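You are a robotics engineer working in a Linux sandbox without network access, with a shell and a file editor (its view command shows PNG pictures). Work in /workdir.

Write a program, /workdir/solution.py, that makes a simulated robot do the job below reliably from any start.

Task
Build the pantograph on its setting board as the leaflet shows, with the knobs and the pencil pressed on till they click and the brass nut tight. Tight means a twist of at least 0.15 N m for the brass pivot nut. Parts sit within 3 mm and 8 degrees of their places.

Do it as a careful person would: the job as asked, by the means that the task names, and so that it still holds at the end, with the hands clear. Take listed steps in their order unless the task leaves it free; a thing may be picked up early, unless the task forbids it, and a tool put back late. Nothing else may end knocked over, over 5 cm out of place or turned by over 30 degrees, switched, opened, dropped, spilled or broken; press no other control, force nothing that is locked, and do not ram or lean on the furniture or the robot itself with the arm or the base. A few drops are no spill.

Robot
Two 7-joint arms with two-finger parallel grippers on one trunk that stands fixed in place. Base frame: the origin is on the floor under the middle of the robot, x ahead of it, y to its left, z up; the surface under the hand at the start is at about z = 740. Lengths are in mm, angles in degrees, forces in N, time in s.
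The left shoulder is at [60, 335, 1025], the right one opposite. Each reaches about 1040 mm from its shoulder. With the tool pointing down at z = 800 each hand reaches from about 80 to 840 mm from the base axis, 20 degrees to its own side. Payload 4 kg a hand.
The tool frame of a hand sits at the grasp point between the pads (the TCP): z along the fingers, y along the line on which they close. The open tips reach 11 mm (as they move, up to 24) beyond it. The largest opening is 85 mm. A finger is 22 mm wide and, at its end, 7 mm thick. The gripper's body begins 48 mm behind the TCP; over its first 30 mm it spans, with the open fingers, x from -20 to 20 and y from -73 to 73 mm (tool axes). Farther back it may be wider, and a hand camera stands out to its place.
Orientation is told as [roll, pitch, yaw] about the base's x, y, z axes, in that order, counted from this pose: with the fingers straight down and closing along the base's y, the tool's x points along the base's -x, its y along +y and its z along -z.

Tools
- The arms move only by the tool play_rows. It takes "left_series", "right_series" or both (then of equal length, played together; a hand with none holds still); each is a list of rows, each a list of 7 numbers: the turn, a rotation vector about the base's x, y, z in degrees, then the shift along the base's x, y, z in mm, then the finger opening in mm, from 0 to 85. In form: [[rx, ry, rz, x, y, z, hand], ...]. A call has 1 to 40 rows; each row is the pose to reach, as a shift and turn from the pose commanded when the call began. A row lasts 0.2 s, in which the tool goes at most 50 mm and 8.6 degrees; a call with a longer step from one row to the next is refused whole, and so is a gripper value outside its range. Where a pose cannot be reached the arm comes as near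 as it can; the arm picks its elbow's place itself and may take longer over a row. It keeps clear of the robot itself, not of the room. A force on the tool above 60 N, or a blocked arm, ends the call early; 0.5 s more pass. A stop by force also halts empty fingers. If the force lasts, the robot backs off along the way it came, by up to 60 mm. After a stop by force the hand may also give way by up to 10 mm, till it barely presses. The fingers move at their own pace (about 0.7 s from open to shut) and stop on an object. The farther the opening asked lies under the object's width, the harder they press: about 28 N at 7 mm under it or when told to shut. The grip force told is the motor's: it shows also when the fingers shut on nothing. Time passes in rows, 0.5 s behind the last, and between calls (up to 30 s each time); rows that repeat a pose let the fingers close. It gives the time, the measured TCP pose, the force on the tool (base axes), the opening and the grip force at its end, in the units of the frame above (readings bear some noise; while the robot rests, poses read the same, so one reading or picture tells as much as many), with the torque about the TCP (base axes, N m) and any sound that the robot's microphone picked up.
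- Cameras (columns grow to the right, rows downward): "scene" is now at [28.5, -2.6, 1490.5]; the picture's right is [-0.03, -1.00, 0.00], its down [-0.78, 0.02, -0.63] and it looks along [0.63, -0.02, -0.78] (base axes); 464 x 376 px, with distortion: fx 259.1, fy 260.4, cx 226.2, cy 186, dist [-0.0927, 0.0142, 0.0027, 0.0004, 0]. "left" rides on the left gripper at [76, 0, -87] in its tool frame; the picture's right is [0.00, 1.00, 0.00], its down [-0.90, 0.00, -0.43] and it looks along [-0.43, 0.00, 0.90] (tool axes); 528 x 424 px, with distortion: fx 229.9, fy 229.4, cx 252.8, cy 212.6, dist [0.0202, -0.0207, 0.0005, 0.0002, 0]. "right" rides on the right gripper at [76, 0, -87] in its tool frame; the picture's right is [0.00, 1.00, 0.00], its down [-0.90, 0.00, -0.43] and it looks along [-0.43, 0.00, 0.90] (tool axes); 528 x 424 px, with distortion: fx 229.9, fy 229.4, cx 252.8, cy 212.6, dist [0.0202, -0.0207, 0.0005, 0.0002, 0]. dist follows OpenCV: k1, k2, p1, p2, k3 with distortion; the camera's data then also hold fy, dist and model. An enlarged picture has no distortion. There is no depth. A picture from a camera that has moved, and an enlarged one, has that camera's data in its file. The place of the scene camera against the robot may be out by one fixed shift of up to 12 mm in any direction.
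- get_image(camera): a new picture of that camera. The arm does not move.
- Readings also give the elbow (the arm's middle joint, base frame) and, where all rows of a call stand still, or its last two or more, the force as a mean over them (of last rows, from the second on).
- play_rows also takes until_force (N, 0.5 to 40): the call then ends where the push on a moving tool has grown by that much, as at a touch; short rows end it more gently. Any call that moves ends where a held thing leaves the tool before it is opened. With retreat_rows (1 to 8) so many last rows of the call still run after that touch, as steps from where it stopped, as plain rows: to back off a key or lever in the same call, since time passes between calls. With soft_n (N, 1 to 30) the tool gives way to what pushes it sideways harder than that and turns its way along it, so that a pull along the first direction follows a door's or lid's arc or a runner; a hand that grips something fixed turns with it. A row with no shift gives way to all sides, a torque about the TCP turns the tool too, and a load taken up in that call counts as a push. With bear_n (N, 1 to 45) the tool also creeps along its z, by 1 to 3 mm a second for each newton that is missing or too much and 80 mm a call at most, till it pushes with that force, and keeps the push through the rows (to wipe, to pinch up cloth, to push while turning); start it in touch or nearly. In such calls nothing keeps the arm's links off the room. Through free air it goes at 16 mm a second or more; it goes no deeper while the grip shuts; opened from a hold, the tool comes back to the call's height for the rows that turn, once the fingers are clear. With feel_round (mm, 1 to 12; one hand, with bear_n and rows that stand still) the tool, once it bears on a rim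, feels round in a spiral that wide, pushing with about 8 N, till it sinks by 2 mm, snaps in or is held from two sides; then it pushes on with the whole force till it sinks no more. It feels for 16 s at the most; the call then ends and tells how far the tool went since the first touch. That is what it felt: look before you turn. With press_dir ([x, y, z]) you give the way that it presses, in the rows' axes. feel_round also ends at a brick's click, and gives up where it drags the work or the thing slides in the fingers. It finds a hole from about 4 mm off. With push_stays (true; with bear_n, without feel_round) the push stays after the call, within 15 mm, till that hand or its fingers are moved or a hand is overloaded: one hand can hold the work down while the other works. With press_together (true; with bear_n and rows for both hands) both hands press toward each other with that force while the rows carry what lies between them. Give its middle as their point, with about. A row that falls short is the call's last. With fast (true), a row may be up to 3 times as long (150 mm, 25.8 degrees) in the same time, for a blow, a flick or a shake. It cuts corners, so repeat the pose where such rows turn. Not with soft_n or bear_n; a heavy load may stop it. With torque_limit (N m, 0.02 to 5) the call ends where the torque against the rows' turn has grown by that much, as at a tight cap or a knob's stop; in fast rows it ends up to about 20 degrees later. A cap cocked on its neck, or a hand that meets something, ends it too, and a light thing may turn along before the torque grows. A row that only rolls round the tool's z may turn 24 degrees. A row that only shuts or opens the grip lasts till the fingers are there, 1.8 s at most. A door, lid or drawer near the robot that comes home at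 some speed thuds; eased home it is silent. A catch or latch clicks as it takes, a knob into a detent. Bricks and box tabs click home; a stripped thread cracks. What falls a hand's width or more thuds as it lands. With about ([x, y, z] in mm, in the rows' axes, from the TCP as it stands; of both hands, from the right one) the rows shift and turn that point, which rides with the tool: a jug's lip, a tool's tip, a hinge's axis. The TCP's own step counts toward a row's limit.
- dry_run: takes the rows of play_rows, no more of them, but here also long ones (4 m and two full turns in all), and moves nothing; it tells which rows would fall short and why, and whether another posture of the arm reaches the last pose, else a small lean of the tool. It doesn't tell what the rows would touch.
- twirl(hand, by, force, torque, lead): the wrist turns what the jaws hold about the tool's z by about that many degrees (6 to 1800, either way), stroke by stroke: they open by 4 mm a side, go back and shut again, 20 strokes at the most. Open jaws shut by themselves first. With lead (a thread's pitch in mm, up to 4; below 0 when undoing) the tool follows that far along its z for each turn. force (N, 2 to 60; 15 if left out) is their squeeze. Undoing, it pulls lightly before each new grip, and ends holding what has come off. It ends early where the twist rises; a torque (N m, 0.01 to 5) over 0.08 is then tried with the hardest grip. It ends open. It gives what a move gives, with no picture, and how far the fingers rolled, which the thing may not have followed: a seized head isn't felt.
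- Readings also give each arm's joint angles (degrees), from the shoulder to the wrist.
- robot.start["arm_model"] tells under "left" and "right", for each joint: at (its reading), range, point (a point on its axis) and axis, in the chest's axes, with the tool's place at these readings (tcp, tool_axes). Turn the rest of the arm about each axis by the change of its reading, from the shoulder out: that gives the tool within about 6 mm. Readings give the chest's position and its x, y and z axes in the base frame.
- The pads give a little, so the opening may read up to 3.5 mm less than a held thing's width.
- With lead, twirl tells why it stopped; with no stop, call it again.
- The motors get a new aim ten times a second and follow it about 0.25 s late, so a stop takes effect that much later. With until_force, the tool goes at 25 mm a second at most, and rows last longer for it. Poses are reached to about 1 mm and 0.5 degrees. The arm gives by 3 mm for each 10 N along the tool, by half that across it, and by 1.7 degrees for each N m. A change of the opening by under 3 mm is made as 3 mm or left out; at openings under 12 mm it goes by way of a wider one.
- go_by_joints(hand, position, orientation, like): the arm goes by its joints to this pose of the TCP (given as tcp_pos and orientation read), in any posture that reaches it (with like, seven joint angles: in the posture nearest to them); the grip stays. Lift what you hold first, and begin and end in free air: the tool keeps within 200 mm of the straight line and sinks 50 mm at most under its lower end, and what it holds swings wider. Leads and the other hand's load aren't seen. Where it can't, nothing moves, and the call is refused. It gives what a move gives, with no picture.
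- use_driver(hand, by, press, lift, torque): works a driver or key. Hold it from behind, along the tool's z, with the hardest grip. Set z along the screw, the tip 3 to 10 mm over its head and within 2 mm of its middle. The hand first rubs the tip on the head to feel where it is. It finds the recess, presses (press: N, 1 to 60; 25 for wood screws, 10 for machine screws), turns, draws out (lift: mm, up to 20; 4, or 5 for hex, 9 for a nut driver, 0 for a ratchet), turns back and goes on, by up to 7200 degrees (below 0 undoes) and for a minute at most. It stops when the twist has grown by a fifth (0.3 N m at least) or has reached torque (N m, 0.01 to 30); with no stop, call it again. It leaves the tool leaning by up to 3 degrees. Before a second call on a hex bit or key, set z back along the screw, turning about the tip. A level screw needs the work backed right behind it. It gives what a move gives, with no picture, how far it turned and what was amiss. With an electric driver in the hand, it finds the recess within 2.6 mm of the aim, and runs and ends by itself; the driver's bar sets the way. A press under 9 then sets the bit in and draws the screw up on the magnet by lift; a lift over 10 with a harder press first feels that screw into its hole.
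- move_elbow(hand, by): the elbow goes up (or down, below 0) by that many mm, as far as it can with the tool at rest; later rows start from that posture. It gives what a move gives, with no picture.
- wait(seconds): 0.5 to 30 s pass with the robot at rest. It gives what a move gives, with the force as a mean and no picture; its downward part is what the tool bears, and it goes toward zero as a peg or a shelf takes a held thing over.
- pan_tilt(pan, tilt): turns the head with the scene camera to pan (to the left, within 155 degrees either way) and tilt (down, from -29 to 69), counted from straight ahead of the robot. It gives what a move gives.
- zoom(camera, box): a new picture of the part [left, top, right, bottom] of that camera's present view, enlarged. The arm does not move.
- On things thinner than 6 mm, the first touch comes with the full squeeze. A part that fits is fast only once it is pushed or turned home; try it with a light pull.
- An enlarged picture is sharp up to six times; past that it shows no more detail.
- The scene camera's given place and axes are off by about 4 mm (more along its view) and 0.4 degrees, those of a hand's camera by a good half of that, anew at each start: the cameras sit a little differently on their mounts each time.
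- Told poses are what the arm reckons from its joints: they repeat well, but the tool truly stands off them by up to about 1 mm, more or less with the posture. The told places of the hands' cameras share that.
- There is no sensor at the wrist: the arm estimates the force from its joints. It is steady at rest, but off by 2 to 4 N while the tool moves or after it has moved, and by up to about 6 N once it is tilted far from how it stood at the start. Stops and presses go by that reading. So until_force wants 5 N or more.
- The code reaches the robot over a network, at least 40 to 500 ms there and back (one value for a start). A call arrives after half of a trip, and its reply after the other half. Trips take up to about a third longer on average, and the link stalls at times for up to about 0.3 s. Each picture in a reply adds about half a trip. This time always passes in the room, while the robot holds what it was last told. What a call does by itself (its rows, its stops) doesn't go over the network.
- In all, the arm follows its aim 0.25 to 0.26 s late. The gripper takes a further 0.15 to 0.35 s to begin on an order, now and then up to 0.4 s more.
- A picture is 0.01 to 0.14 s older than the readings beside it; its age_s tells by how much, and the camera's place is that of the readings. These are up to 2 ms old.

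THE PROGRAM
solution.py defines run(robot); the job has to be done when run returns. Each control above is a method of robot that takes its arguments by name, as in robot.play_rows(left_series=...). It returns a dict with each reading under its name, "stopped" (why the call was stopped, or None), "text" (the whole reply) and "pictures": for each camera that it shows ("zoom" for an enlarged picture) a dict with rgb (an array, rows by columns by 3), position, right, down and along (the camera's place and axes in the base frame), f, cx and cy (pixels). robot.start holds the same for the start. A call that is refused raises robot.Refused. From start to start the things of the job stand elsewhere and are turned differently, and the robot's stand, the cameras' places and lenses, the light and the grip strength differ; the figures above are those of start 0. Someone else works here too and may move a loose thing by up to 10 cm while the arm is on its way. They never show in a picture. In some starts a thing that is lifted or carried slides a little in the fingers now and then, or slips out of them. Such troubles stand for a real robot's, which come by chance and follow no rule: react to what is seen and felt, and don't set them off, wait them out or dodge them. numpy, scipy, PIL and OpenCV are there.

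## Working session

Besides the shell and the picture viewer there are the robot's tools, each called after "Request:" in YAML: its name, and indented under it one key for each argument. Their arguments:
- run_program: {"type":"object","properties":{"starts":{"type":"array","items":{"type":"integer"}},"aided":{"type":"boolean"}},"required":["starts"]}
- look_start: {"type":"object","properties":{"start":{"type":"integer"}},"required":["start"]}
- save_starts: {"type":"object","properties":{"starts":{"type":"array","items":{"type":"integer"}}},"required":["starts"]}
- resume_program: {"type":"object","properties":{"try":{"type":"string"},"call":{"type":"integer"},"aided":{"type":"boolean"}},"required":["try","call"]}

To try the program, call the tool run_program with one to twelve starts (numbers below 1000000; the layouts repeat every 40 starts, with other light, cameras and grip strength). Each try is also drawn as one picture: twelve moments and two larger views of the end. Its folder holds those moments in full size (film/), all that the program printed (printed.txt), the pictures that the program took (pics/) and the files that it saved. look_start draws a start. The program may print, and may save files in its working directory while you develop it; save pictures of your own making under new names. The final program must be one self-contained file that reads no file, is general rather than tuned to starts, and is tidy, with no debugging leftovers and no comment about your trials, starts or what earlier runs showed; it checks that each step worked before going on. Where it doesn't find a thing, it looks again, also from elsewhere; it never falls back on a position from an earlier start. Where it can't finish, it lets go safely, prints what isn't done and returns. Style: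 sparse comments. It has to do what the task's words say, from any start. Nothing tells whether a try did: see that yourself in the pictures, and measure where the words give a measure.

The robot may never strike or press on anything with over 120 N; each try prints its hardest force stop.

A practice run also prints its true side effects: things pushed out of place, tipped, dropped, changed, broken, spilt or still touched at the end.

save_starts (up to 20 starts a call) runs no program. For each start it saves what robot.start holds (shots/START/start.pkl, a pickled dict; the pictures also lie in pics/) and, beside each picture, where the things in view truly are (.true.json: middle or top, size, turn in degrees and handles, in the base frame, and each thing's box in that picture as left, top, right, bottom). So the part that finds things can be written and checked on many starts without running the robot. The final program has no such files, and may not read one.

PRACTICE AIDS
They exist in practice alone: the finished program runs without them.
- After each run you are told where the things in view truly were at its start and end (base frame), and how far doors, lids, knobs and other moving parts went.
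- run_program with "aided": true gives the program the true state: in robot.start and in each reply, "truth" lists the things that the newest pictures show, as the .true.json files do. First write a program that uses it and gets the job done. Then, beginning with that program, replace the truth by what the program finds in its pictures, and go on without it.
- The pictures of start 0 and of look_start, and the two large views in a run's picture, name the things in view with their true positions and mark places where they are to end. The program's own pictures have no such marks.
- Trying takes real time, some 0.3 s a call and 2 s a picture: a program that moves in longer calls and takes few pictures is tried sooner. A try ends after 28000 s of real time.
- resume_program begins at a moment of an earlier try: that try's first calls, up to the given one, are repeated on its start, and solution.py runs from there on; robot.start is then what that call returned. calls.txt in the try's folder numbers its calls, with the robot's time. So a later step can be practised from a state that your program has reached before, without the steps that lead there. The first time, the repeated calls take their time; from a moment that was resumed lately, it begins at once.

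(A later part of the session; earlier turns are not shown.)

```bash
cd /workdir; ls -la . src tools exp runs; cat src/05_dev.py src/10_geom.py src/20_shapes.py
```

```text
.:
total 76
drwxr-xr-x 10 agent agent  4096 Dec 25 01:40 .
drwxr-xr-x 22 root  root   4096 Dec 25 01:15 ..
drwxr-xr-x  2 agent agent  4096 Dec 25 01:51 exp
drwxr-xr-x  2 agent agent  4096 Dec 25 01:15 pics
drwxr-xr-x 12 agent agent  4096 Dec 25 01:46 runs
drwxr-xr-x 26 agent agent  4096 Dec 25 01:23 shots
-rw-r--r--  1 agent agent 31504 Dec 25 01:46 solution.py
drwxr-xr-x  2 agent agent  4096 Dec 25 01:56 src
drwxr-xr-x  3 agent agent  4096 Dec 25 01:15 start0
drwxr-xr-x  2 agent agent  4096 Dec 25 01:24 tools
drwxr-xr-x  2 agent agent  4096 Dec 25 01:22 view

exp:
total 52
drwxr-xr-x  2 agent agent 4096 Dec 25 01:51 .
drwxr-xr-x 10 agent agent 4096 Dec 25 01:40 ..
-rw-r--r--  1 agent agent 2205 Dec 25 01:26 base.py
-rw-r--r--  1 agent agent 2641 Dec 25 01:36 cal0.py
-rw-r--r--  1 agent agent 1307 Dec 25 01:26 e1.py
-rw-r--r--  1 agent agent 2742 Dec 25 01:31 e2.py
-rw-r--r--  1 agent agent 3574 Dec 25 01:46 e3.py
-rw-r--r--  1 agent agent 1473 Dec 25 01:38 kin0.py
-rw-r--r--  1 agent agent 1692 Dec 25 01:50 lib.py
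-rw-r--r--  1 agent agent 2238 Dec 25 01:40 v0.py
-rw-r--r--  1 agent agent  941 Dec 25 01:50 v1.py
-rw-r--r--  1 agent agent 1582 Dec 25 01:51 v2.py
-rw-r--r--  1 agent agent 1193 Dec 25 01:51 v3.py

runs:
total 48
drwxr-xr-x 12 agent agent 4096 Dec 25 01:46 .
drwxr-xr-x 10 agent agent 4096 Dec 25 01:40 ..
drwxr-xr-x  4 agent agent 4096 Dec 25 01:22 002_start0
drwxr-xr-x  4 agent agent 4096 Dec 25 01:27 004_start2
drwxr-xr-x  4 agent agent 4096 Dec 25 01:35 005_start1
drwxr-xr-x  4 agent agent 4096 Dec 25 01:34 005_start11
drwxr-xr-x  4 agent agent 4096 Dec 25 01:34 005_start19
drwxr-xr-x  4 agent agent 4096 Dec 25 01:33 005_start7
drwxr-xr-x  4 agent agent 4096 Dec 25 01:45 006_start3
drwxr-xr-x  4 agent agent 4096 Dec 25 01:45 006_start4
drwxr-xr-x  4 agent agent 4096 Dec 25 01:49 007_start3
drwxr-xr-x  4 agent agent 4096 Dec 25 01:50 007_start4

src:
total 60
drwxr-xr-x  2 agent agent  4096 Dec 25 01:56 .
drwxr-xr-x 10 agent agent  4096 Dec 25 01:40 ..
-rw-r--r--  1 agent agent   781 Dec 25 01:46 05_dev.py
-rw-r--r--  1 agent agent  1730 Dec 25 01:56 10_geom.py
-rw-r--r--  1 agent agent  5107 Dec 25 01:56 20_shapes.py
-rw-r--r--  1 agent agent  8116 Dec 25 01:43 30_vision.py
-rw-r--r--  1 agent agent 12662 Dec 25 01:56 40_arm.py
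-rw-r--r--  1 agent agent  3871 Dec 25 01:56 50_board.py
-rw-r--r--  1 agent agent  5985 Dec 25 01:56 55_world.py

tools:
total 16
drwxr-xr-x  2 agent agent 4096 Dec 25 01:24 .
drwxr-xr-x 10 agent agent 4096 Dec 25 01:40 ..
-rw-r--r--  1 agent agent  566 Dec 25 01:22 mont.py
-rw-r--r--  1 agent agent  597 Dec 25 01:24 truth.py
import pickle as _pickle  # DEV
import numpy as _np  # DEV
_np.set_printoptions(precision=2, suppress=True, linewidth=220)  # DEV
_LOG = {"link": None}  # DEV
def note(*a):  # DEV
    t = _LOG["link"].state["time"] if _LOG["link"] else 0  # DEV
    a = [round(float(x), 2) if isinstance(x, (float, _np.floating)) else x for x in a]  # DEV
    with open("log.txt", "a") as f: print(f"{t:6.1f} #{_LOG.get('n', 0)}", *a, file=f)  # DEV
def keep(tag, views, **more):  # DEV
    d = [dict(rgb=v.rgb, focal=v.focal, centre=v.centre, eye=v.eye, axes=v.axes, told=v.told, tool=getattr(v, "tool", None), opening=getattr(v, "opening", None)) for v in views]  # DEV
    with open("data.pkl", "ab") as f: _pickle.dump(dict(tag=tag, views=d, time=_LOG["link"].state["time"], **more), f)  # DEV
import functools
import itertools

import cv2
import numpy as np
from scipy.optimize import least_squares
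from scipy.spatial.transform import Rotation

UP = np.array([0.0, 0.0, 1.0])


def vec(*values):
    return np.array(values, float)


def unit(v):
    return v / np.maximum(np.linalg.norm(v, axis=-1, keepdims=True), 1e-12)


def cross(a, b):
    return a[..., [1, 2, 0]] * b[..., [2, 0, 1]] - a[..., [2, 0, 1]] * b[..., [1, 2, 0]]


def turn(axis, degrees):
    return cv2.Rodrigues(unit(np.asarray(axis, float)) * np.radians(degrees))[0]


def turn_of(matrix):
    return Rotation.from_matrix(matrix).as_rotvec(degrees=True)


def angle(a, b):
    return float(np.degrees(np.arccos(np.clip(unit(a) @ unit(b), -1, 1))))


def heading(v):
    return float(np.degrees(np.arctan2(v[1], v[0])))


def wrap(degrees):
    return (degrees + 180) % 360 - 180


def frame(axes=None, at=(0, 0, 0)):
    pose = np.eye(4)
    if axes is not None:
        pose[:3, :3] = axes
    pose[:3, 3] = at
    return pose


def shifted(pose, by):
    return frame(at=by) @ pose


def apply(pose, points):
    return np.asarray(points, float) @ pose[:3, :3].T + pose[:3, 3]


def inverse(pose):
    return frame(pose[:3, :3].T, -pose[:3, :3].T @ pose[:3, 3])


def axes_along(z):
    x = unit(cross(vec(0, 1, 0) if abs(z[1]) < 0.9 else vec(1, 0, 0), z))
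    return np.column_stack([x, cross(z, x), z])


def circle(count):
    t = (np.arange(count) + 0.5) * 2 * np.pi / count
    return np.column_stack([np.cos(t), np.sin(t), 0 * t])


def ring(centre, radius, spacing=1.2):
    """Points and tangents of a level circle."""
    c = circle(max(10, int(2 * np.pi * radius / spacing)))
    return np.asarray(centre, float) + radius * c, cross(UP, c)


class Turned:
    """A solid of revolution about z, with its origin at the middle of its height."""

    def __init__(self, profile, bores=(), grips=()):
        r, z = np.array(profile, float).T
        self.half = z[-1] / 2
        self.r, self.z = r, z - self.half
        self.steps = self.z + 1e-4 * np.arange(len(z))
        self.radius = r.max()
        self.reach = np.hypot(self.r, self.z).max()
        self.bores = [(radius, height - self.half) for radius, height in bores]
        self.grips = [(low - self.half, high - self.half, radius) for low, high, radius in grips]
        circles = [c for c in zip(self.r, self.z) if c[0] > 1] + self.bores
        rings = [ring((0, 0, height), radius) for radius, height in circles]
        self.ring_points, self.ring_tangents = map(np.vstack, zip(*rings))
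        flanks = []
        for r0, z0, r1, z1 in zip(self.r, self.z, self.r[1:], self.z[1:]):
            count = int(np.ceil((z1 - z0) / 1.2))
            for t in (np.arange(count) + 0.5) / max(count, 1):
                flanks.append((r0 + t * (r1 - r0), z0 + t * (z1 - z0), (r1 - r0) / (z1 - z0)))
        self.flanks = np.array(flanks).T
        self.skin = np.vstack([ring((0, 0, h), radius, 2.0)[0] for radius, h, _ in flanks] + [self.ring_points])

    def contains(self, points, margin=0.0):
        radius = np.interp(points[..., 2], self.steps, self.r, left=-9, right=-9)
        return np.hypot(points[..., 0], points[..., 1]) < radius + margin

    def outline(self, eye):
        """Points and tangents of all edges that may show from the eye."""
        r, z, slope = self.flanks
        cosine = (r + slope * (eye[2] - z)) / max(np.hypot(*eye[:2]), 1e-6)
        r, z, slope, cosine = (a[np.abs(cosine) < 1] for a in (r, z, slope, cosine))
        points, tangents = [self.ring_points], [self.ring_tangents]
        for side in (-1, 1):
            t = np.arctan2(eye[1], eye[0]) + side * np.arccos(cosine)
            points.append(np.column_stack([r * np.cos(t), r * np.sin(t), z]))
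            tangents.append(np.column_stack([slope * np.cos(t), slope * np.sin(t), 1 + 0 * t]))
        return np.vstack(points), np.vstack(tangents)


class Bar:
    """A flat bar along x, with its origin in the middle; the pencil's socket stands on its -x end."""

    def __init__(self, length, holes, socket=False):
        self.extent = vec(length / 2, 10, 4)
        self.half, self.reach, self.socket = 4.0, length / 2 + 1, socket
        self.holes = np.array([(x, 0, -4) for x in holes], float)
        edges = [ring((x, 0, z), 3.5, 0.7) for x in holes for z in (-4, 4)]
        for z, side in itertools.product((-4, 4), (-1, 1)):
            for first, along, count in ((vec(0, 10 * side, z), 0, length // 4), (vec(side * length / 2, 0, z), 1, 14)):
                way = np.eye(3)[along]
                points = first + np.linspace(-0.95, 0.95, count)[:, None] * way * self.extent
                edges.append((points, np.tile(way, (count, 1))))
        self.skin = box_points(-self.extent, self.extent, 2.0)
        if socket:
            edges += [ring(SOCKET_AT + z * UP, radius) for radius, z in ((3.9, 0), (9, 0), (9, -12))]
            self.skin = np.vstack([self.skin, ring(SOCKET_AT, 9)[0], ring(SOCKET_AT, 6)[0]])
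        self.points, self.tangents = map(np.vstack, zip(*edges))

    def contains(self, points, margin=0.0):
        inside = (np.abs(points) < self.extent + margin).all(-1)
        if self.socket:
            off = points - SOCKET_AT
            inside |= (np.hypot(off[..., 0], off[..., 1]) < 9 + margin) & (np.abs(off[..., 2] + 6) < 6 + margin)
        return inside

    def outline(self, eye):
        return self.points, self.tangents


def box_points(low, high, spacing):
    """Points on the faces of a box."""
    ranges = [np.linspace(a, b, int(np.ceil((b - a) / spacing)) + 1) for a, b in zip(low, high)]
    points = np.stack(np.meshgrid(*ranges), -1).reshape(-1, 3)
    return points[((points == low) | (points == high)).any(1)]


def visible_edges(shape, pose, eye):
    local = apply(inverse(pose), eye)
    points, tangents = shape.outline(local)
    along = points[:, None] + unit(local - points)[:, None] * SIGHT_STEPS[:, None]
    free = ~shape.contains(along, -0.05).any(1)
    return apply(pose, points[free]), tangents[free] @ pose[:3, :3].T


SIGHT_STEPS = np.geomspace(0.4, 45, 14)
SOCKET_AT = vec(-110, 0, 16)
STEM = [(6, 13), (11, 13), (11, 25), (3, 25), (3, 46.7), (1.6, 48.2)]
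STEM_GRIPS = [(13, 25, 11), (28, 46.5, 3)]
GLIDE = Turned([(4, 0), (6, 2)] + STEM, grips=STEM_GRIPS)
TRACER = Turned([(0.5, 0), (6, 7)] + STEM, grips=STEM_GRIPS)
KNOB = Turned([(8.95, 0), (8.95, 12), (7, 14)], bores=[(3.15, 0)], grips=[(0, 12, 9)])
NUT = Turned([(7, 0), (7, 4), (13.8, 4), (13.8, 14)], bores=[(3.25, 0), (3.25, 14)], grips=[(4, 14, 14)])
PENCIL = Turned([(0.5, 0), (3.5, 10), (3.5, 53), (7, 53), (7, 66.5), (3.5, 66.5), (3.5, 93)], grips=[(53, 66.5, 7)])
POST = Turned([(15, 0), (11, 12), (3, 12), (3, 26.5), (1.8, 28)])
LONG_BAR = Bar(246, (-110, 0, 110))
PENCIL_BAR = Bar(246, (0, 110), socket=True)
SHORT_BAR = Bar(136, (-55, 55))
```

```bash
cd /workdir; cat src/30_vision.py src/40_arm.py
```

```text
class View:
    """An undistorted picture with the place of its camera."""

    BINS = 12

    def __init__(self, rgb, focal, centre, hidden=None):
        self.rgb, self.focal, self.centre, self.hidden = rgb, focal, centre, hidden
        self.told = self.eye = self.axes = None
        self.size = vec(rgb.shape[1], rgb.shape[0])
        self.smooth = cv2.GaussianBlur(rgb.astype(np.float32), (0, 0), 1.3)
        level = np.sqrt(cv2.GaussianBlur(self.smooth, (0, 0), 2.0) + 6)
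        gx = cv2.Sobel(self.smooth, cv2.CV_32F, 1, 0, scale=1 / 8) / level
        gy = cv2.Sobel(self.smooth, cv2.CV_32F, 0, 1, scale=1 / 8) / level
        self.tensor = np.dstack([(gx * gx).sum(2), (gx * gy).sum(2), (gy * gy).sum(2)])
        self.noise = 5 * float(np.percentile(self.tensor[..., 0] + self.tensor[..., 2], 40)) + 2e-3

    def place(self, camera):
        self.eye, self.axes = camera[:3, 3], camera[:3, :3].T

    def project(self, points):
        q = (points - self.eye) @ self.axes.T
        return self.centre + self.focal * q[..., :2] / np.maximum(q[..., 2:], 1.0)

    def ray(self, pixels):
        flat = (np.asarray(pixels, float) - self.centre) / self.focal
        return np.concatenate([flat, np.ones_like(flat[..., :1])], -1) @ self.axes

    def on_level(self, pixels, z):
        rays = self.ray(pixels)
        return self.eye + rays * (z - self.eye[2]) / rays[..., 2:]

    def scale(self, point):
        """Pixels to the millimetre at a point."""
        return self.focal / max((point - self.eye) @ self.axes[2], 1.0)

    def shows(self, points, border=4):
        pixels = self.project(points)
        inside = ((pixels > border) & (pixels < self.size - 1 - border)).all(-1)
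        return inside if self.hidden is None else inside & ~self.hidden(points)

    @staticmethod
    def sample(image, pixels):
        p = np.asarray(pixels, np.float32)
        p = p.reshape(1, -1, 2) if p.ndim == 2 else p
        out = cv2.remap(image, p[..., 0], p[..., 1], cv2.INTER_LINEAR, borderMode=cv2.BORDER_REPLICATE)
        return out[0] if np.ndim(pixels) == 2 else out

    def normals(self, points, tangents):
        pixels = self.project(points)
        along = unit(self.project(points + 0.05 * tangents) - pixels)
        return pixels, np.column_stack([-along[:, 1], along[:, 0]])

    def edginess(self, tensor, nx, ny):
        across = tensor[..., 0] * nx * nx + 2 * tensor[..., 1] * nx * ny + tensor[..., 2] * ny * ny
        along = tensor[..., 0] + tensor[..., 2] - across
        return across, across / (across + 5 * along + self.noise)

    def nearest_edges(self, pixels, normals, width):
        """Offset along the normal to the likeliest edge near each pixel, and its weight in 0..1."""
        offsets = np.arange(-np.ceil(2.5 * width) - 2, np.ceil(2.5 * width) + 3)
        tensor = self.sample(self.tensor, pixels[:, None] + offsets[:, None] * normals[:, None])
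        power, quality = self.edginess(tensor, normals[:, :1], normals[:, 1:])
        power = np.sqrt(np.maximum(power, 0))
        before, middle, after = power[:, :-2], power[:, 1:-1], power[:, 2:]
        fine = offsets[1:-1] + 0.5 * (after - before) / np.maximum(2 * middle - before - after, 1e-9)
        crest = (middle >= before) & (middle > after)
        weight = crest * quality[:, 1:-1] * np.exp(-0.5 * np.minimum((fine / width) ** 2, 50))
        best = np.arange(len(pixels)), (weight * middle ** 0.3).argmax(1)
        return np.where(crest[best], fine[best], 0), weight[best]

    def direction_maps(self, cell, pad):
        """Coarse maps of edge evidence, one for each edge direction."""
        maps = []
        for t in np.arange(self.BINS) * np.pi / self.BINS:
            quality = self.edginess(self.tensor, np.cos(t), np.sin(t))[1].astype(np.float32)
            small = cv2.resize(quality, None, fx=1 / cell, fy=1 / cell, interpolation=cv2.INTER_AREA)
            small = cv2.GaussianBlur(cv2.dilate(small, np.ones((2, 2))), (0, 0), 0.9)
            small = cv2.warpAffine(small, np.float32([[1, 0, -0.5], [0, 1, -0.5]]), small.shape[::-1])
            maps.append(np.pad(small - 0.5 * cv2.GaussianBlur(small, (0, 0), 6), pad))
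        return np.array(maps)


def seen_edges(view, shape, pose):
    points, tangents = visible_edges(shape, pose, view.eye)
    keep = view.shows(points)
    return points[keep], tangents[keep]


def match(views, shape, pose, width=0.3):
    """The share of a shape's edges that the pictures bear out."""
    found = total = 0.0
    for view in views:
        points, tangents = seen_edges(view, shape, pose)
        if len(points):
            pixels = max(width * view.scale(pose[:3, 3]), 0.9)
            found += view.nearest_edges(*view.normals(points, tangents), pixels)[1].sum()
            total += len(points)
    return found / max(total, 40)


def refine(views, shape, pose, widths=(1.5, 1.2, 0.9, 0.7, 0.5, 0.4, 0.3, 0.3), freedom=np.eye(6)):
    """Pulls a pose onto the edges in the pictures. The columns of freedom span the allowed (shift, turn)."""
    for width in widths:
        rows, errors = [], []
        for view in views:
            points, tangents = seen_edges(view, shape, pose)
            if not len(points):
                continue
            scale = view.scale(pose[:3, 3])
            pixels, normals = view.normals(points, tangents)
            offset, weight = view.nearest_edges(pixels, normals, max(width * scale, 0.9))
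            q = (points - view.eye) @ view.axes.T
            slope = np.column_stack([normals, -(normals * q[:, :2]).sum(1) / q[:, 2]])
            slope = slope @ view.axes * view.focal / q[:, 2:]
            root = np.sqrt(weight) / max(scale, 3.0)
            rows.append(np.hstack([slope, cross(points - pose[:3, 3], slope) / 10]) * root[:, None])
            errors.append(offset * root)
        if not rows:
            break
        design = np.vstack(rows) @ freedom
        normal = design.T @ design + 0.05 * np.eye(design.shape[1])
        step = freedom @ np.linalg.solve(normal, design.T @ np.concatenate(errors))
        pose = frame(cv2.Rodrigues(step[3:] / 10)[0] @ pose[:3, :3], pose[:3, 3] + step[:3])
    return pose


def sphere_axes(step):
    """Frames whose z axes cover all directions."""
    for tilt in np.linspace(0, 180, 2 * int(round(90 / step)) + 1):
        count = max(1, int(round(360 * np.sin(np.radians(tilt)) / step)))
        for towards in circle(count):
            yield axes_along(towards * np.sin(np.radians(tilt)) + UP * np.cos(np.radians(tilt)))


def coarse_search(views, shape, centre, orientations, shifts):
    """For each orientation the best of the shifts from the centre, as (score, pose), best first."""
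    prepared = []
    for view in views:
        cell = max(0.8 * view.scale(centre), 1.0)
        moves = np.round((view.project(centre + shifts) - view.project(centre)) / cell).astype(int)
        span = np.abs(moves).max()
        windows = np.lib.stride_tricks.sliding_window_view(
            view.direction_maps(cell, span + 1), (2 * span + 1,) * 2, axis=(1, 2))
        prepared.append((view, cell, moves + span, windows))
    results = []
    for axes in orientations:
        total, count = np.zeros(len(shifts), np.float32), 0
        for view, cell, moves, windows in prepared:
            points, tangents = seen_edges(view, shape, frame(axes, centre))
            stride = max(1, len(points) // 70)
            pixels, normals = view.normals(points[::stride], tangents[::stride])
            bins = np.round(np.arctan2(normals[:, 1], normals[:, 0]) / np.pi * View.BINS).astype(int)
            column, row = ((pixels + 0.5) / cell).astype(int).T + 1
            total += stride * windows[bins % View.BINS, row, column].sum(0)[moves[:, 1], moves[:, 0]]
            count += stride * len(pixels)
        results.append((total.max() / max(count, 40), frame(axes, centre + shifts[total.argmax()])))
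    return sorted(results, key=lambda r: -r[0])


def box_of_shifts(x, y, z, step=1.0):
    ranges = (np.arange(-extent, extent + step / 2, step) for extent in (x, y, z))
    return np.stack(np.meshgrid(*ranges), -1).reshape(-1, 3)


class Trouble(Exception):
    """A step did not go as planned."""


TOOL_DOWN = np.diag([-1.0, 1.0, -1.0])
CAMERA_AT = vec(76, 0, -87)
WRIST_AT = vec(0, 0, -310)


def tool_axes(yaw, pitch=0.0, roll=0.0):
    return Rotation.from_euler("xyz", [roll, pitch, yaw], degrees=True).as_matrix() @ TOOL_DOWN


def tool_angles(pose):
    return Rotation.from_matrix(pose[:3, :3] @ TOOL_DOWN).as_euler("xyz", degrees=True)


def tip_of(opening):
    """How far the fingertips stand beyond the TCP."""
    return np.sqrt(57.15 ** 2 - (opening / 2 - 4.9) ** 2) - 32.6


def finger_boxes(opening):
    """Low and high corners of the boxes that make up the fingers, in the tool frame."""
    gap, tip = opening / 2, tip_of(opening)
    finger = [((-11, gap, tip - 38), (11, gap + 7.5, tip)),
              ((-8, gap, tip - 44), (8, gap + 12, tip - 10)),
              ((-8, gap, tip - 44), (8, gap + 17, tip - 22)),
              ((-15, gap, tip - 66), (15, gap + 30, tip - 38))]
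    return np.array(finger + [((a[0], -b[1], a[2]), (b[0], -a[1], b[2])) for a, b in finger], float)


HAND_BOXES = np.array([((-20, -73, -110), (20, 73, -48)),
                       ((-42, -42, -340), (42, 42, -78)),
                       ((56, -20, -122), (100, 20, -74)),
                       ((0, -48, -185), (82, 48, -135))], float)


def behind(boxes, points, eye):
    """Which points the boxes hide from the eye."""
    sight = (points - eye)[..., None, None, :]
    reach = (boxes - eye) / np.where(np.abs(sight) < 1e-9, 1e-9, sight)
    enter, leave = reach.min(-2).max(-1), reach.max(-2).min(-1)
    return ((enter < leave) & (enter < 1) & (leave > 0)).any(-1)


def around(centre, radius):
    return centre + radius * np.vstack([np.eye(3), -np.eye(3)])


class Link:
    """The connection to the robot, with its newest readings."""

    def __init__(self, robot):
        self.robot = robot
        self.state = dict(robot.start)
        _LOG["link"] = self  # DEV

    def call(self, name, **arguments):
        _t = __import__("time").time()  # DEV
        try:
            reply = getattr(self.robot, name)(**arguments)
        except self.robot.Refused as why:
            raise Trouble(f"{name} was refused: {why}")
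        self.state.update(reply)
        _LOG["n"] = _LOG.get("n", 0) + 1  # DEV
        _LOG.setdefault("real", {}).setdefault(name, []).append(__import__("time").time() - _t)  # DEV
        _extra = {k: v for k, v in reply.items() if k not in _LOG.setdefault("keys", set(self.robot.start)) and "joints allow" not in k}  # DEV
        if _extra or reply.get("stopped"): note("  >", name, reply.get("stopped"), _extra)  # DEV
        return reply


class Camera:
    """One of the robot's cameras, with the correction of its mount and the place of the base in the world."""

    def __init__(self, link, name):
        self.link, self.name = link, name
        self.lens = link.robot.start["pictures"][name]
        self.size = vec(*self.lens["rgb"].shape[1::-1])
        self.error, self.base = np.zeros(6), np.eye(4)

    @staticmethod
    def told(picture):
        return frame(np.array([picture["right"], picture["down"], picture["along"]]).T, picture["position"])

    def correction(self):
        return frame(cv2.Rodrigues(np.radians(self.error[3:]))[0], self.error[:3])

    def place(self, view):
        view.place(self.base @ view.told @ self.correction())

    def shoot(self, pose, points, hidden=None):
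        """An enlarged picture of the points, as far as they are in view from this pose of the camera."""
        q = apply(inverse(pose), points)
        flat = np.clip(q[:, :2] / np.maximum(q[:, 2:], 1), -1.3, 1.3)
        r2 = (flat ** 2).sum(1, keepdims=True)
        k1, k2 = self.lens.get("dist", (0, 0))[:2]
        pixels = vec(self.lens["cx"], self.lens["cy"]) + self.lens["f"] * flat * (1 + k1 * r2 + k2 * r2 ** 2)
        low, high = np.clip(pixels.min(0), 0, self.size), np.clip(pixels.max(0), 0, self.size)
        half = self.size * np.clip(((high - low) / self.size).max(), 1 / 6, 1) / 2
        middle = np.clip((low + high) / 2, half, self.size - half)
        box = np.r_[middle - half, middle + half].round(2).tolist()
        picture = self.link.call("zoom", camera=self.name, box=box)["pictures"]["zoom"]
        view = View(picture["rgb"], picture["f"], vec(picture["cx"], picture["cy"]), hidden)
        view.told = self.told(picture)
        self.place(view)
        return view


class Arm:
    """One arm. All poses are in the world frame, which is the setting board's once that is found."""

    def __init__(self, link, name):
        self.link, self.name = link, name
        self.side = 1 if name == "left" else -1
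        start = link.robot.start
        model = start["arm_model"][name]
        chest = frame(np.array(start["chest axes"]).T, start["chest position"])
        self.zero = np.array(model["at"], float)
        self.limits = np.array(model["range"], float).T
        self.pivots = apply(chest, model["point"])
        self.spindles = unit(np.array(model["axis"]) @ chest[:3, :3].T)
        self.zero_tool = chest @ frame(np.array(model["tool_axes"]).T, model["tcp"])
        self.camera = Camera(link, name)
        self.mount = inverse(self.pose) @ Camera.told(self.camera.lens)
        self.opening = float(np.clip(self.width, 0, 85))

    def read(self, what):
        return self.link.state[f"{self.name}_{what}"]

    @property
    def base(self):
        return self.camera.base

    @property
    def pose(self):
        roll, pitch, yaw = self.read("orientation")
        return self.base @ frame(tool_axes(yaw, pitch, roll), self.read("tcp_pos"))

    @property
    def joints(self):
        return np.array(self.read("joint angles"), float)

    @property
    def width(self):
        return float(self.read("gripper_width"))

    @property
    def force(self):
        return self.base[:3, :3] @ np.array(self.read("ft_force"), float)

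    @property
    def shoulder(self):
        return apply(self.base, self.pivots[1])

    def easy_yaw(self, point):
        """The yaw at which the wrist is mid-range; the camera is then on the far side."""
        return heading(point - self.shoulder) + 172 * self.side

    def strain(self, pose):
        """A rough price for holding the tool so; infinite out of reach."""
        wrist = apply(pose, WRIST_AT) - self.shoulder
        stretch = np.linalg.norm(wrist)
        if not 275 < stretch < 722:
            return np.inf
        outward = wrist / stretch
        sag = np.arccos(np.clip((stretch ** 2 + 314 ** 2 - 421 ** 2) / (2 * 314 * stretch), -1, 1))
        forearm = outward * np.cos(sag) - unit(UP - outward[2] * outward) * np.sin(sag)
        bend = angle(forearm, pose[:3, 2])
        twist = abs(wrap(heading(-pose[:3, 0]) - self.easy_yaw(pose[:3, 3])))
        return (max(stretch - 660, 0) / 20 + max(30 - bend, 0) / 8 + max(bend - 95, 0) / 5
                + (twist / 90) ** 2 + max(twist - 135, 0) / 5)

    def forward(self, joints):
        """The tool's pose in the base frame and the Jacobian at these joint angles."""
        axes, shift, pivots, spindles = np.eye(3), np.zeros(3), np.empty((7, 3)), np.empty((7, 3))
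        for i, change in enumerate(np.radians(joints - self.zero)):
            pivots[i], spindles[i] = axes @ self.pivots[i] + shift, axes @ self.spindles[i]
            step = cv2.Rodrigues(spindles[i] * change)[0]
            axes, shift = step @ axes, step @ (shift - pivots[i]) + pivots[i]
        pose = frame(axes, shift) @ self.zero_tool
        return pose, np.vstack([cross(spindles, pose[:3, 3] - pivots).T, 300 * spindles.T])

    def between(self, start, goal, speed=45.0, spin=8.0):
        """Poses from start to goal, turning the way round that the wrist allows."""
        ends = []
        for pose in (start, goal):
            angles, easy = tool_angles(pose), self.easy_yaw(pose[:3, 3])
            ends.append(np.r_[pose[:3, 3], angles[:2], easy + wrap(angles[2] - easy)])
        change = ends[1] - ends[0]
        swing = np.hypot(np.linalg.norm(change[3:]), np.sqrt(abs(change[3] * change[5])))
        count = int(np.ceil(max(np.linalg.norm(change[:3]) / speed, swing / spin, 1)))
        steps = ends[0] + np.arange(1, count + 1)[:, None] / count * change
        axes = Rotation.from_euler("xyz", steps[:, 3:], degrees=True).as_matrix() @ TOOL_DOWN
        return [frame(a, s[:3]) for a, s in zip(axes, steps)]

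    def predict(self, goals, joints=None):
        """The joint angles after following the goals by least joint motion, or None if that fails."""
        joints = self.joints if joints is None else joints
        low = np.minimum(self.limits[0] + vec(5, 5, 5, 14, 5, 5, 5), joints - 1)
        high = np.maximum(self.limits[1] - 5, joints + 1)
        pose, jacobian = self.forward(joints)
        to_base = inverse(self.base)
        for goal in goals:
            for aim in self.between(self.base @ pose, goal):
                aim = to_base @ aim
                for _ in range(6):
                    spin = cv2.Rodrigues(aim[:3, :3] @ pose[:3, :3].T)[0][:, 0]
                    miss = np.concatenate([aim[:3, 3] - pose[:3, 3], 300 * spin])
                    if np.linalg.norm(miss) < 2:
                        break
                    step = jacobian.T @ np.linalg.solve(jacobian @ jacobian.T + 100 * np.eye(6), miss)
                    joints = joints + np.degrees(step)
                    pose, jacobian = self.forward(joints)
                else:
                    return None
                if (joints < low).any() or (joints > high).any():
                    return None
        return joints

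    def play(self, poses, opening=None, **options):
        if opening is not None:
            self.opening = float(np.clip(opening, 0, 85))
        here, axes = self.pose, self.base[:3, :3]
        rows = [[*(turn_of(p[:3, :3] @ here[:3, :3].T) @ axes).tolist(),
                 *((p[:3, 3] - here[:3, 3]) @ axes).tolist(), self.opening] for p in poses]
        return self.link.call("play_rows", **{f"{self.name}_series": rows}, **options)

    def move(self, *goals, opening=None, speed=45.0, spin=8.0):
        """Moves through the goals with a short halt at each."""
        poses = []
        for start, goal in zip((self.pose,) + goals, goals):
            upright = np.linalg.norm((goal - start)[:2, 3]) < 10
            poses += self.between(start, goal, min(speed, 28) if upright else speed, spin) + [goal]
        while poses:
            far = [np.linalg.norm(turn_of(p[:3, :3] @ self.pose[:3, :3].T)) > 160 for p in poses[:40]]
            count = max(far.index(True), 1) if any(far) else 40
            stopped = self.play(poses[:count], opening)["stopped"]
            if stopped:
                raise Trouble(f"the {self.name} arm was stopped: {stopped}")
            poses = poses[count:]
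        miss = inverse(goals[-1]) @ self.pose
        if np.linalg.norm(miss[:3, 3]) > 6 or np.linalg.norm(turn_of(miss[:3, :3])) > 3:
            raise Trouble(f"the {self.name} arm fell short")

    def settle(self, goal, within=0.35):
        for _ in range(3):
            miss = inverse(goal) @ self.pose
            if np.linalg.norm(miss[:3, 3]) + np.linalg.norm(turn_of(miss[:3, :3])) < within:
                break
            self.move(goal)
        note("  settle", (inverse(goal) @ self.pose)[:3, 3], turn_of((inverse(goal) @ self.pose)[:3, :3]), _)  # DEV

    def feel(self, goal, force, speed=5.0, **options):
        """Moves slowly toward the goal until something pushes back with that force."""
        speed = max(speed, np.linalg.norm((goal - self.pose)[:3, 3]) / 39)
        return self.play(self.between(self.pose, goal, speed), until_force=force, **options)

    def fingers(self, opening):
        return self.play([self.pose], opening)

    def rest_joints(self, outward):
        """An elbow-up posture with the hand high and pointing down, swung outward by that angle."""
        return vec(-outward - 12, 18, -12, 92, 4, 70, 0)

    def take_posture(self, joints):
        pose = self.forward(joints)[0]
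        self.link.call("go_by_joints", hand=self.name, position=pose[:3, 3].tolist(),
                       orientation=tool_angles(pose).tolist(), like=joints.tolist())

    def shoot(self, points):
        mount, to_tool = self.mount @ self.camera.correction(), inverse(self.pose)
        boxes = np.vstack([finger_boxes(max(self.width, 0.0)), HAND_BOXES[:1]]) + np.array([[-0.6], [0.6]])
        view = self.camera.shoot(self.pose @ mount, points, lambda p: behind(boxes, apply(to_tool, p), mount[:3, 3]))
        view.tool, view.opening = self.pose, self.width  # DEV
        return view
```

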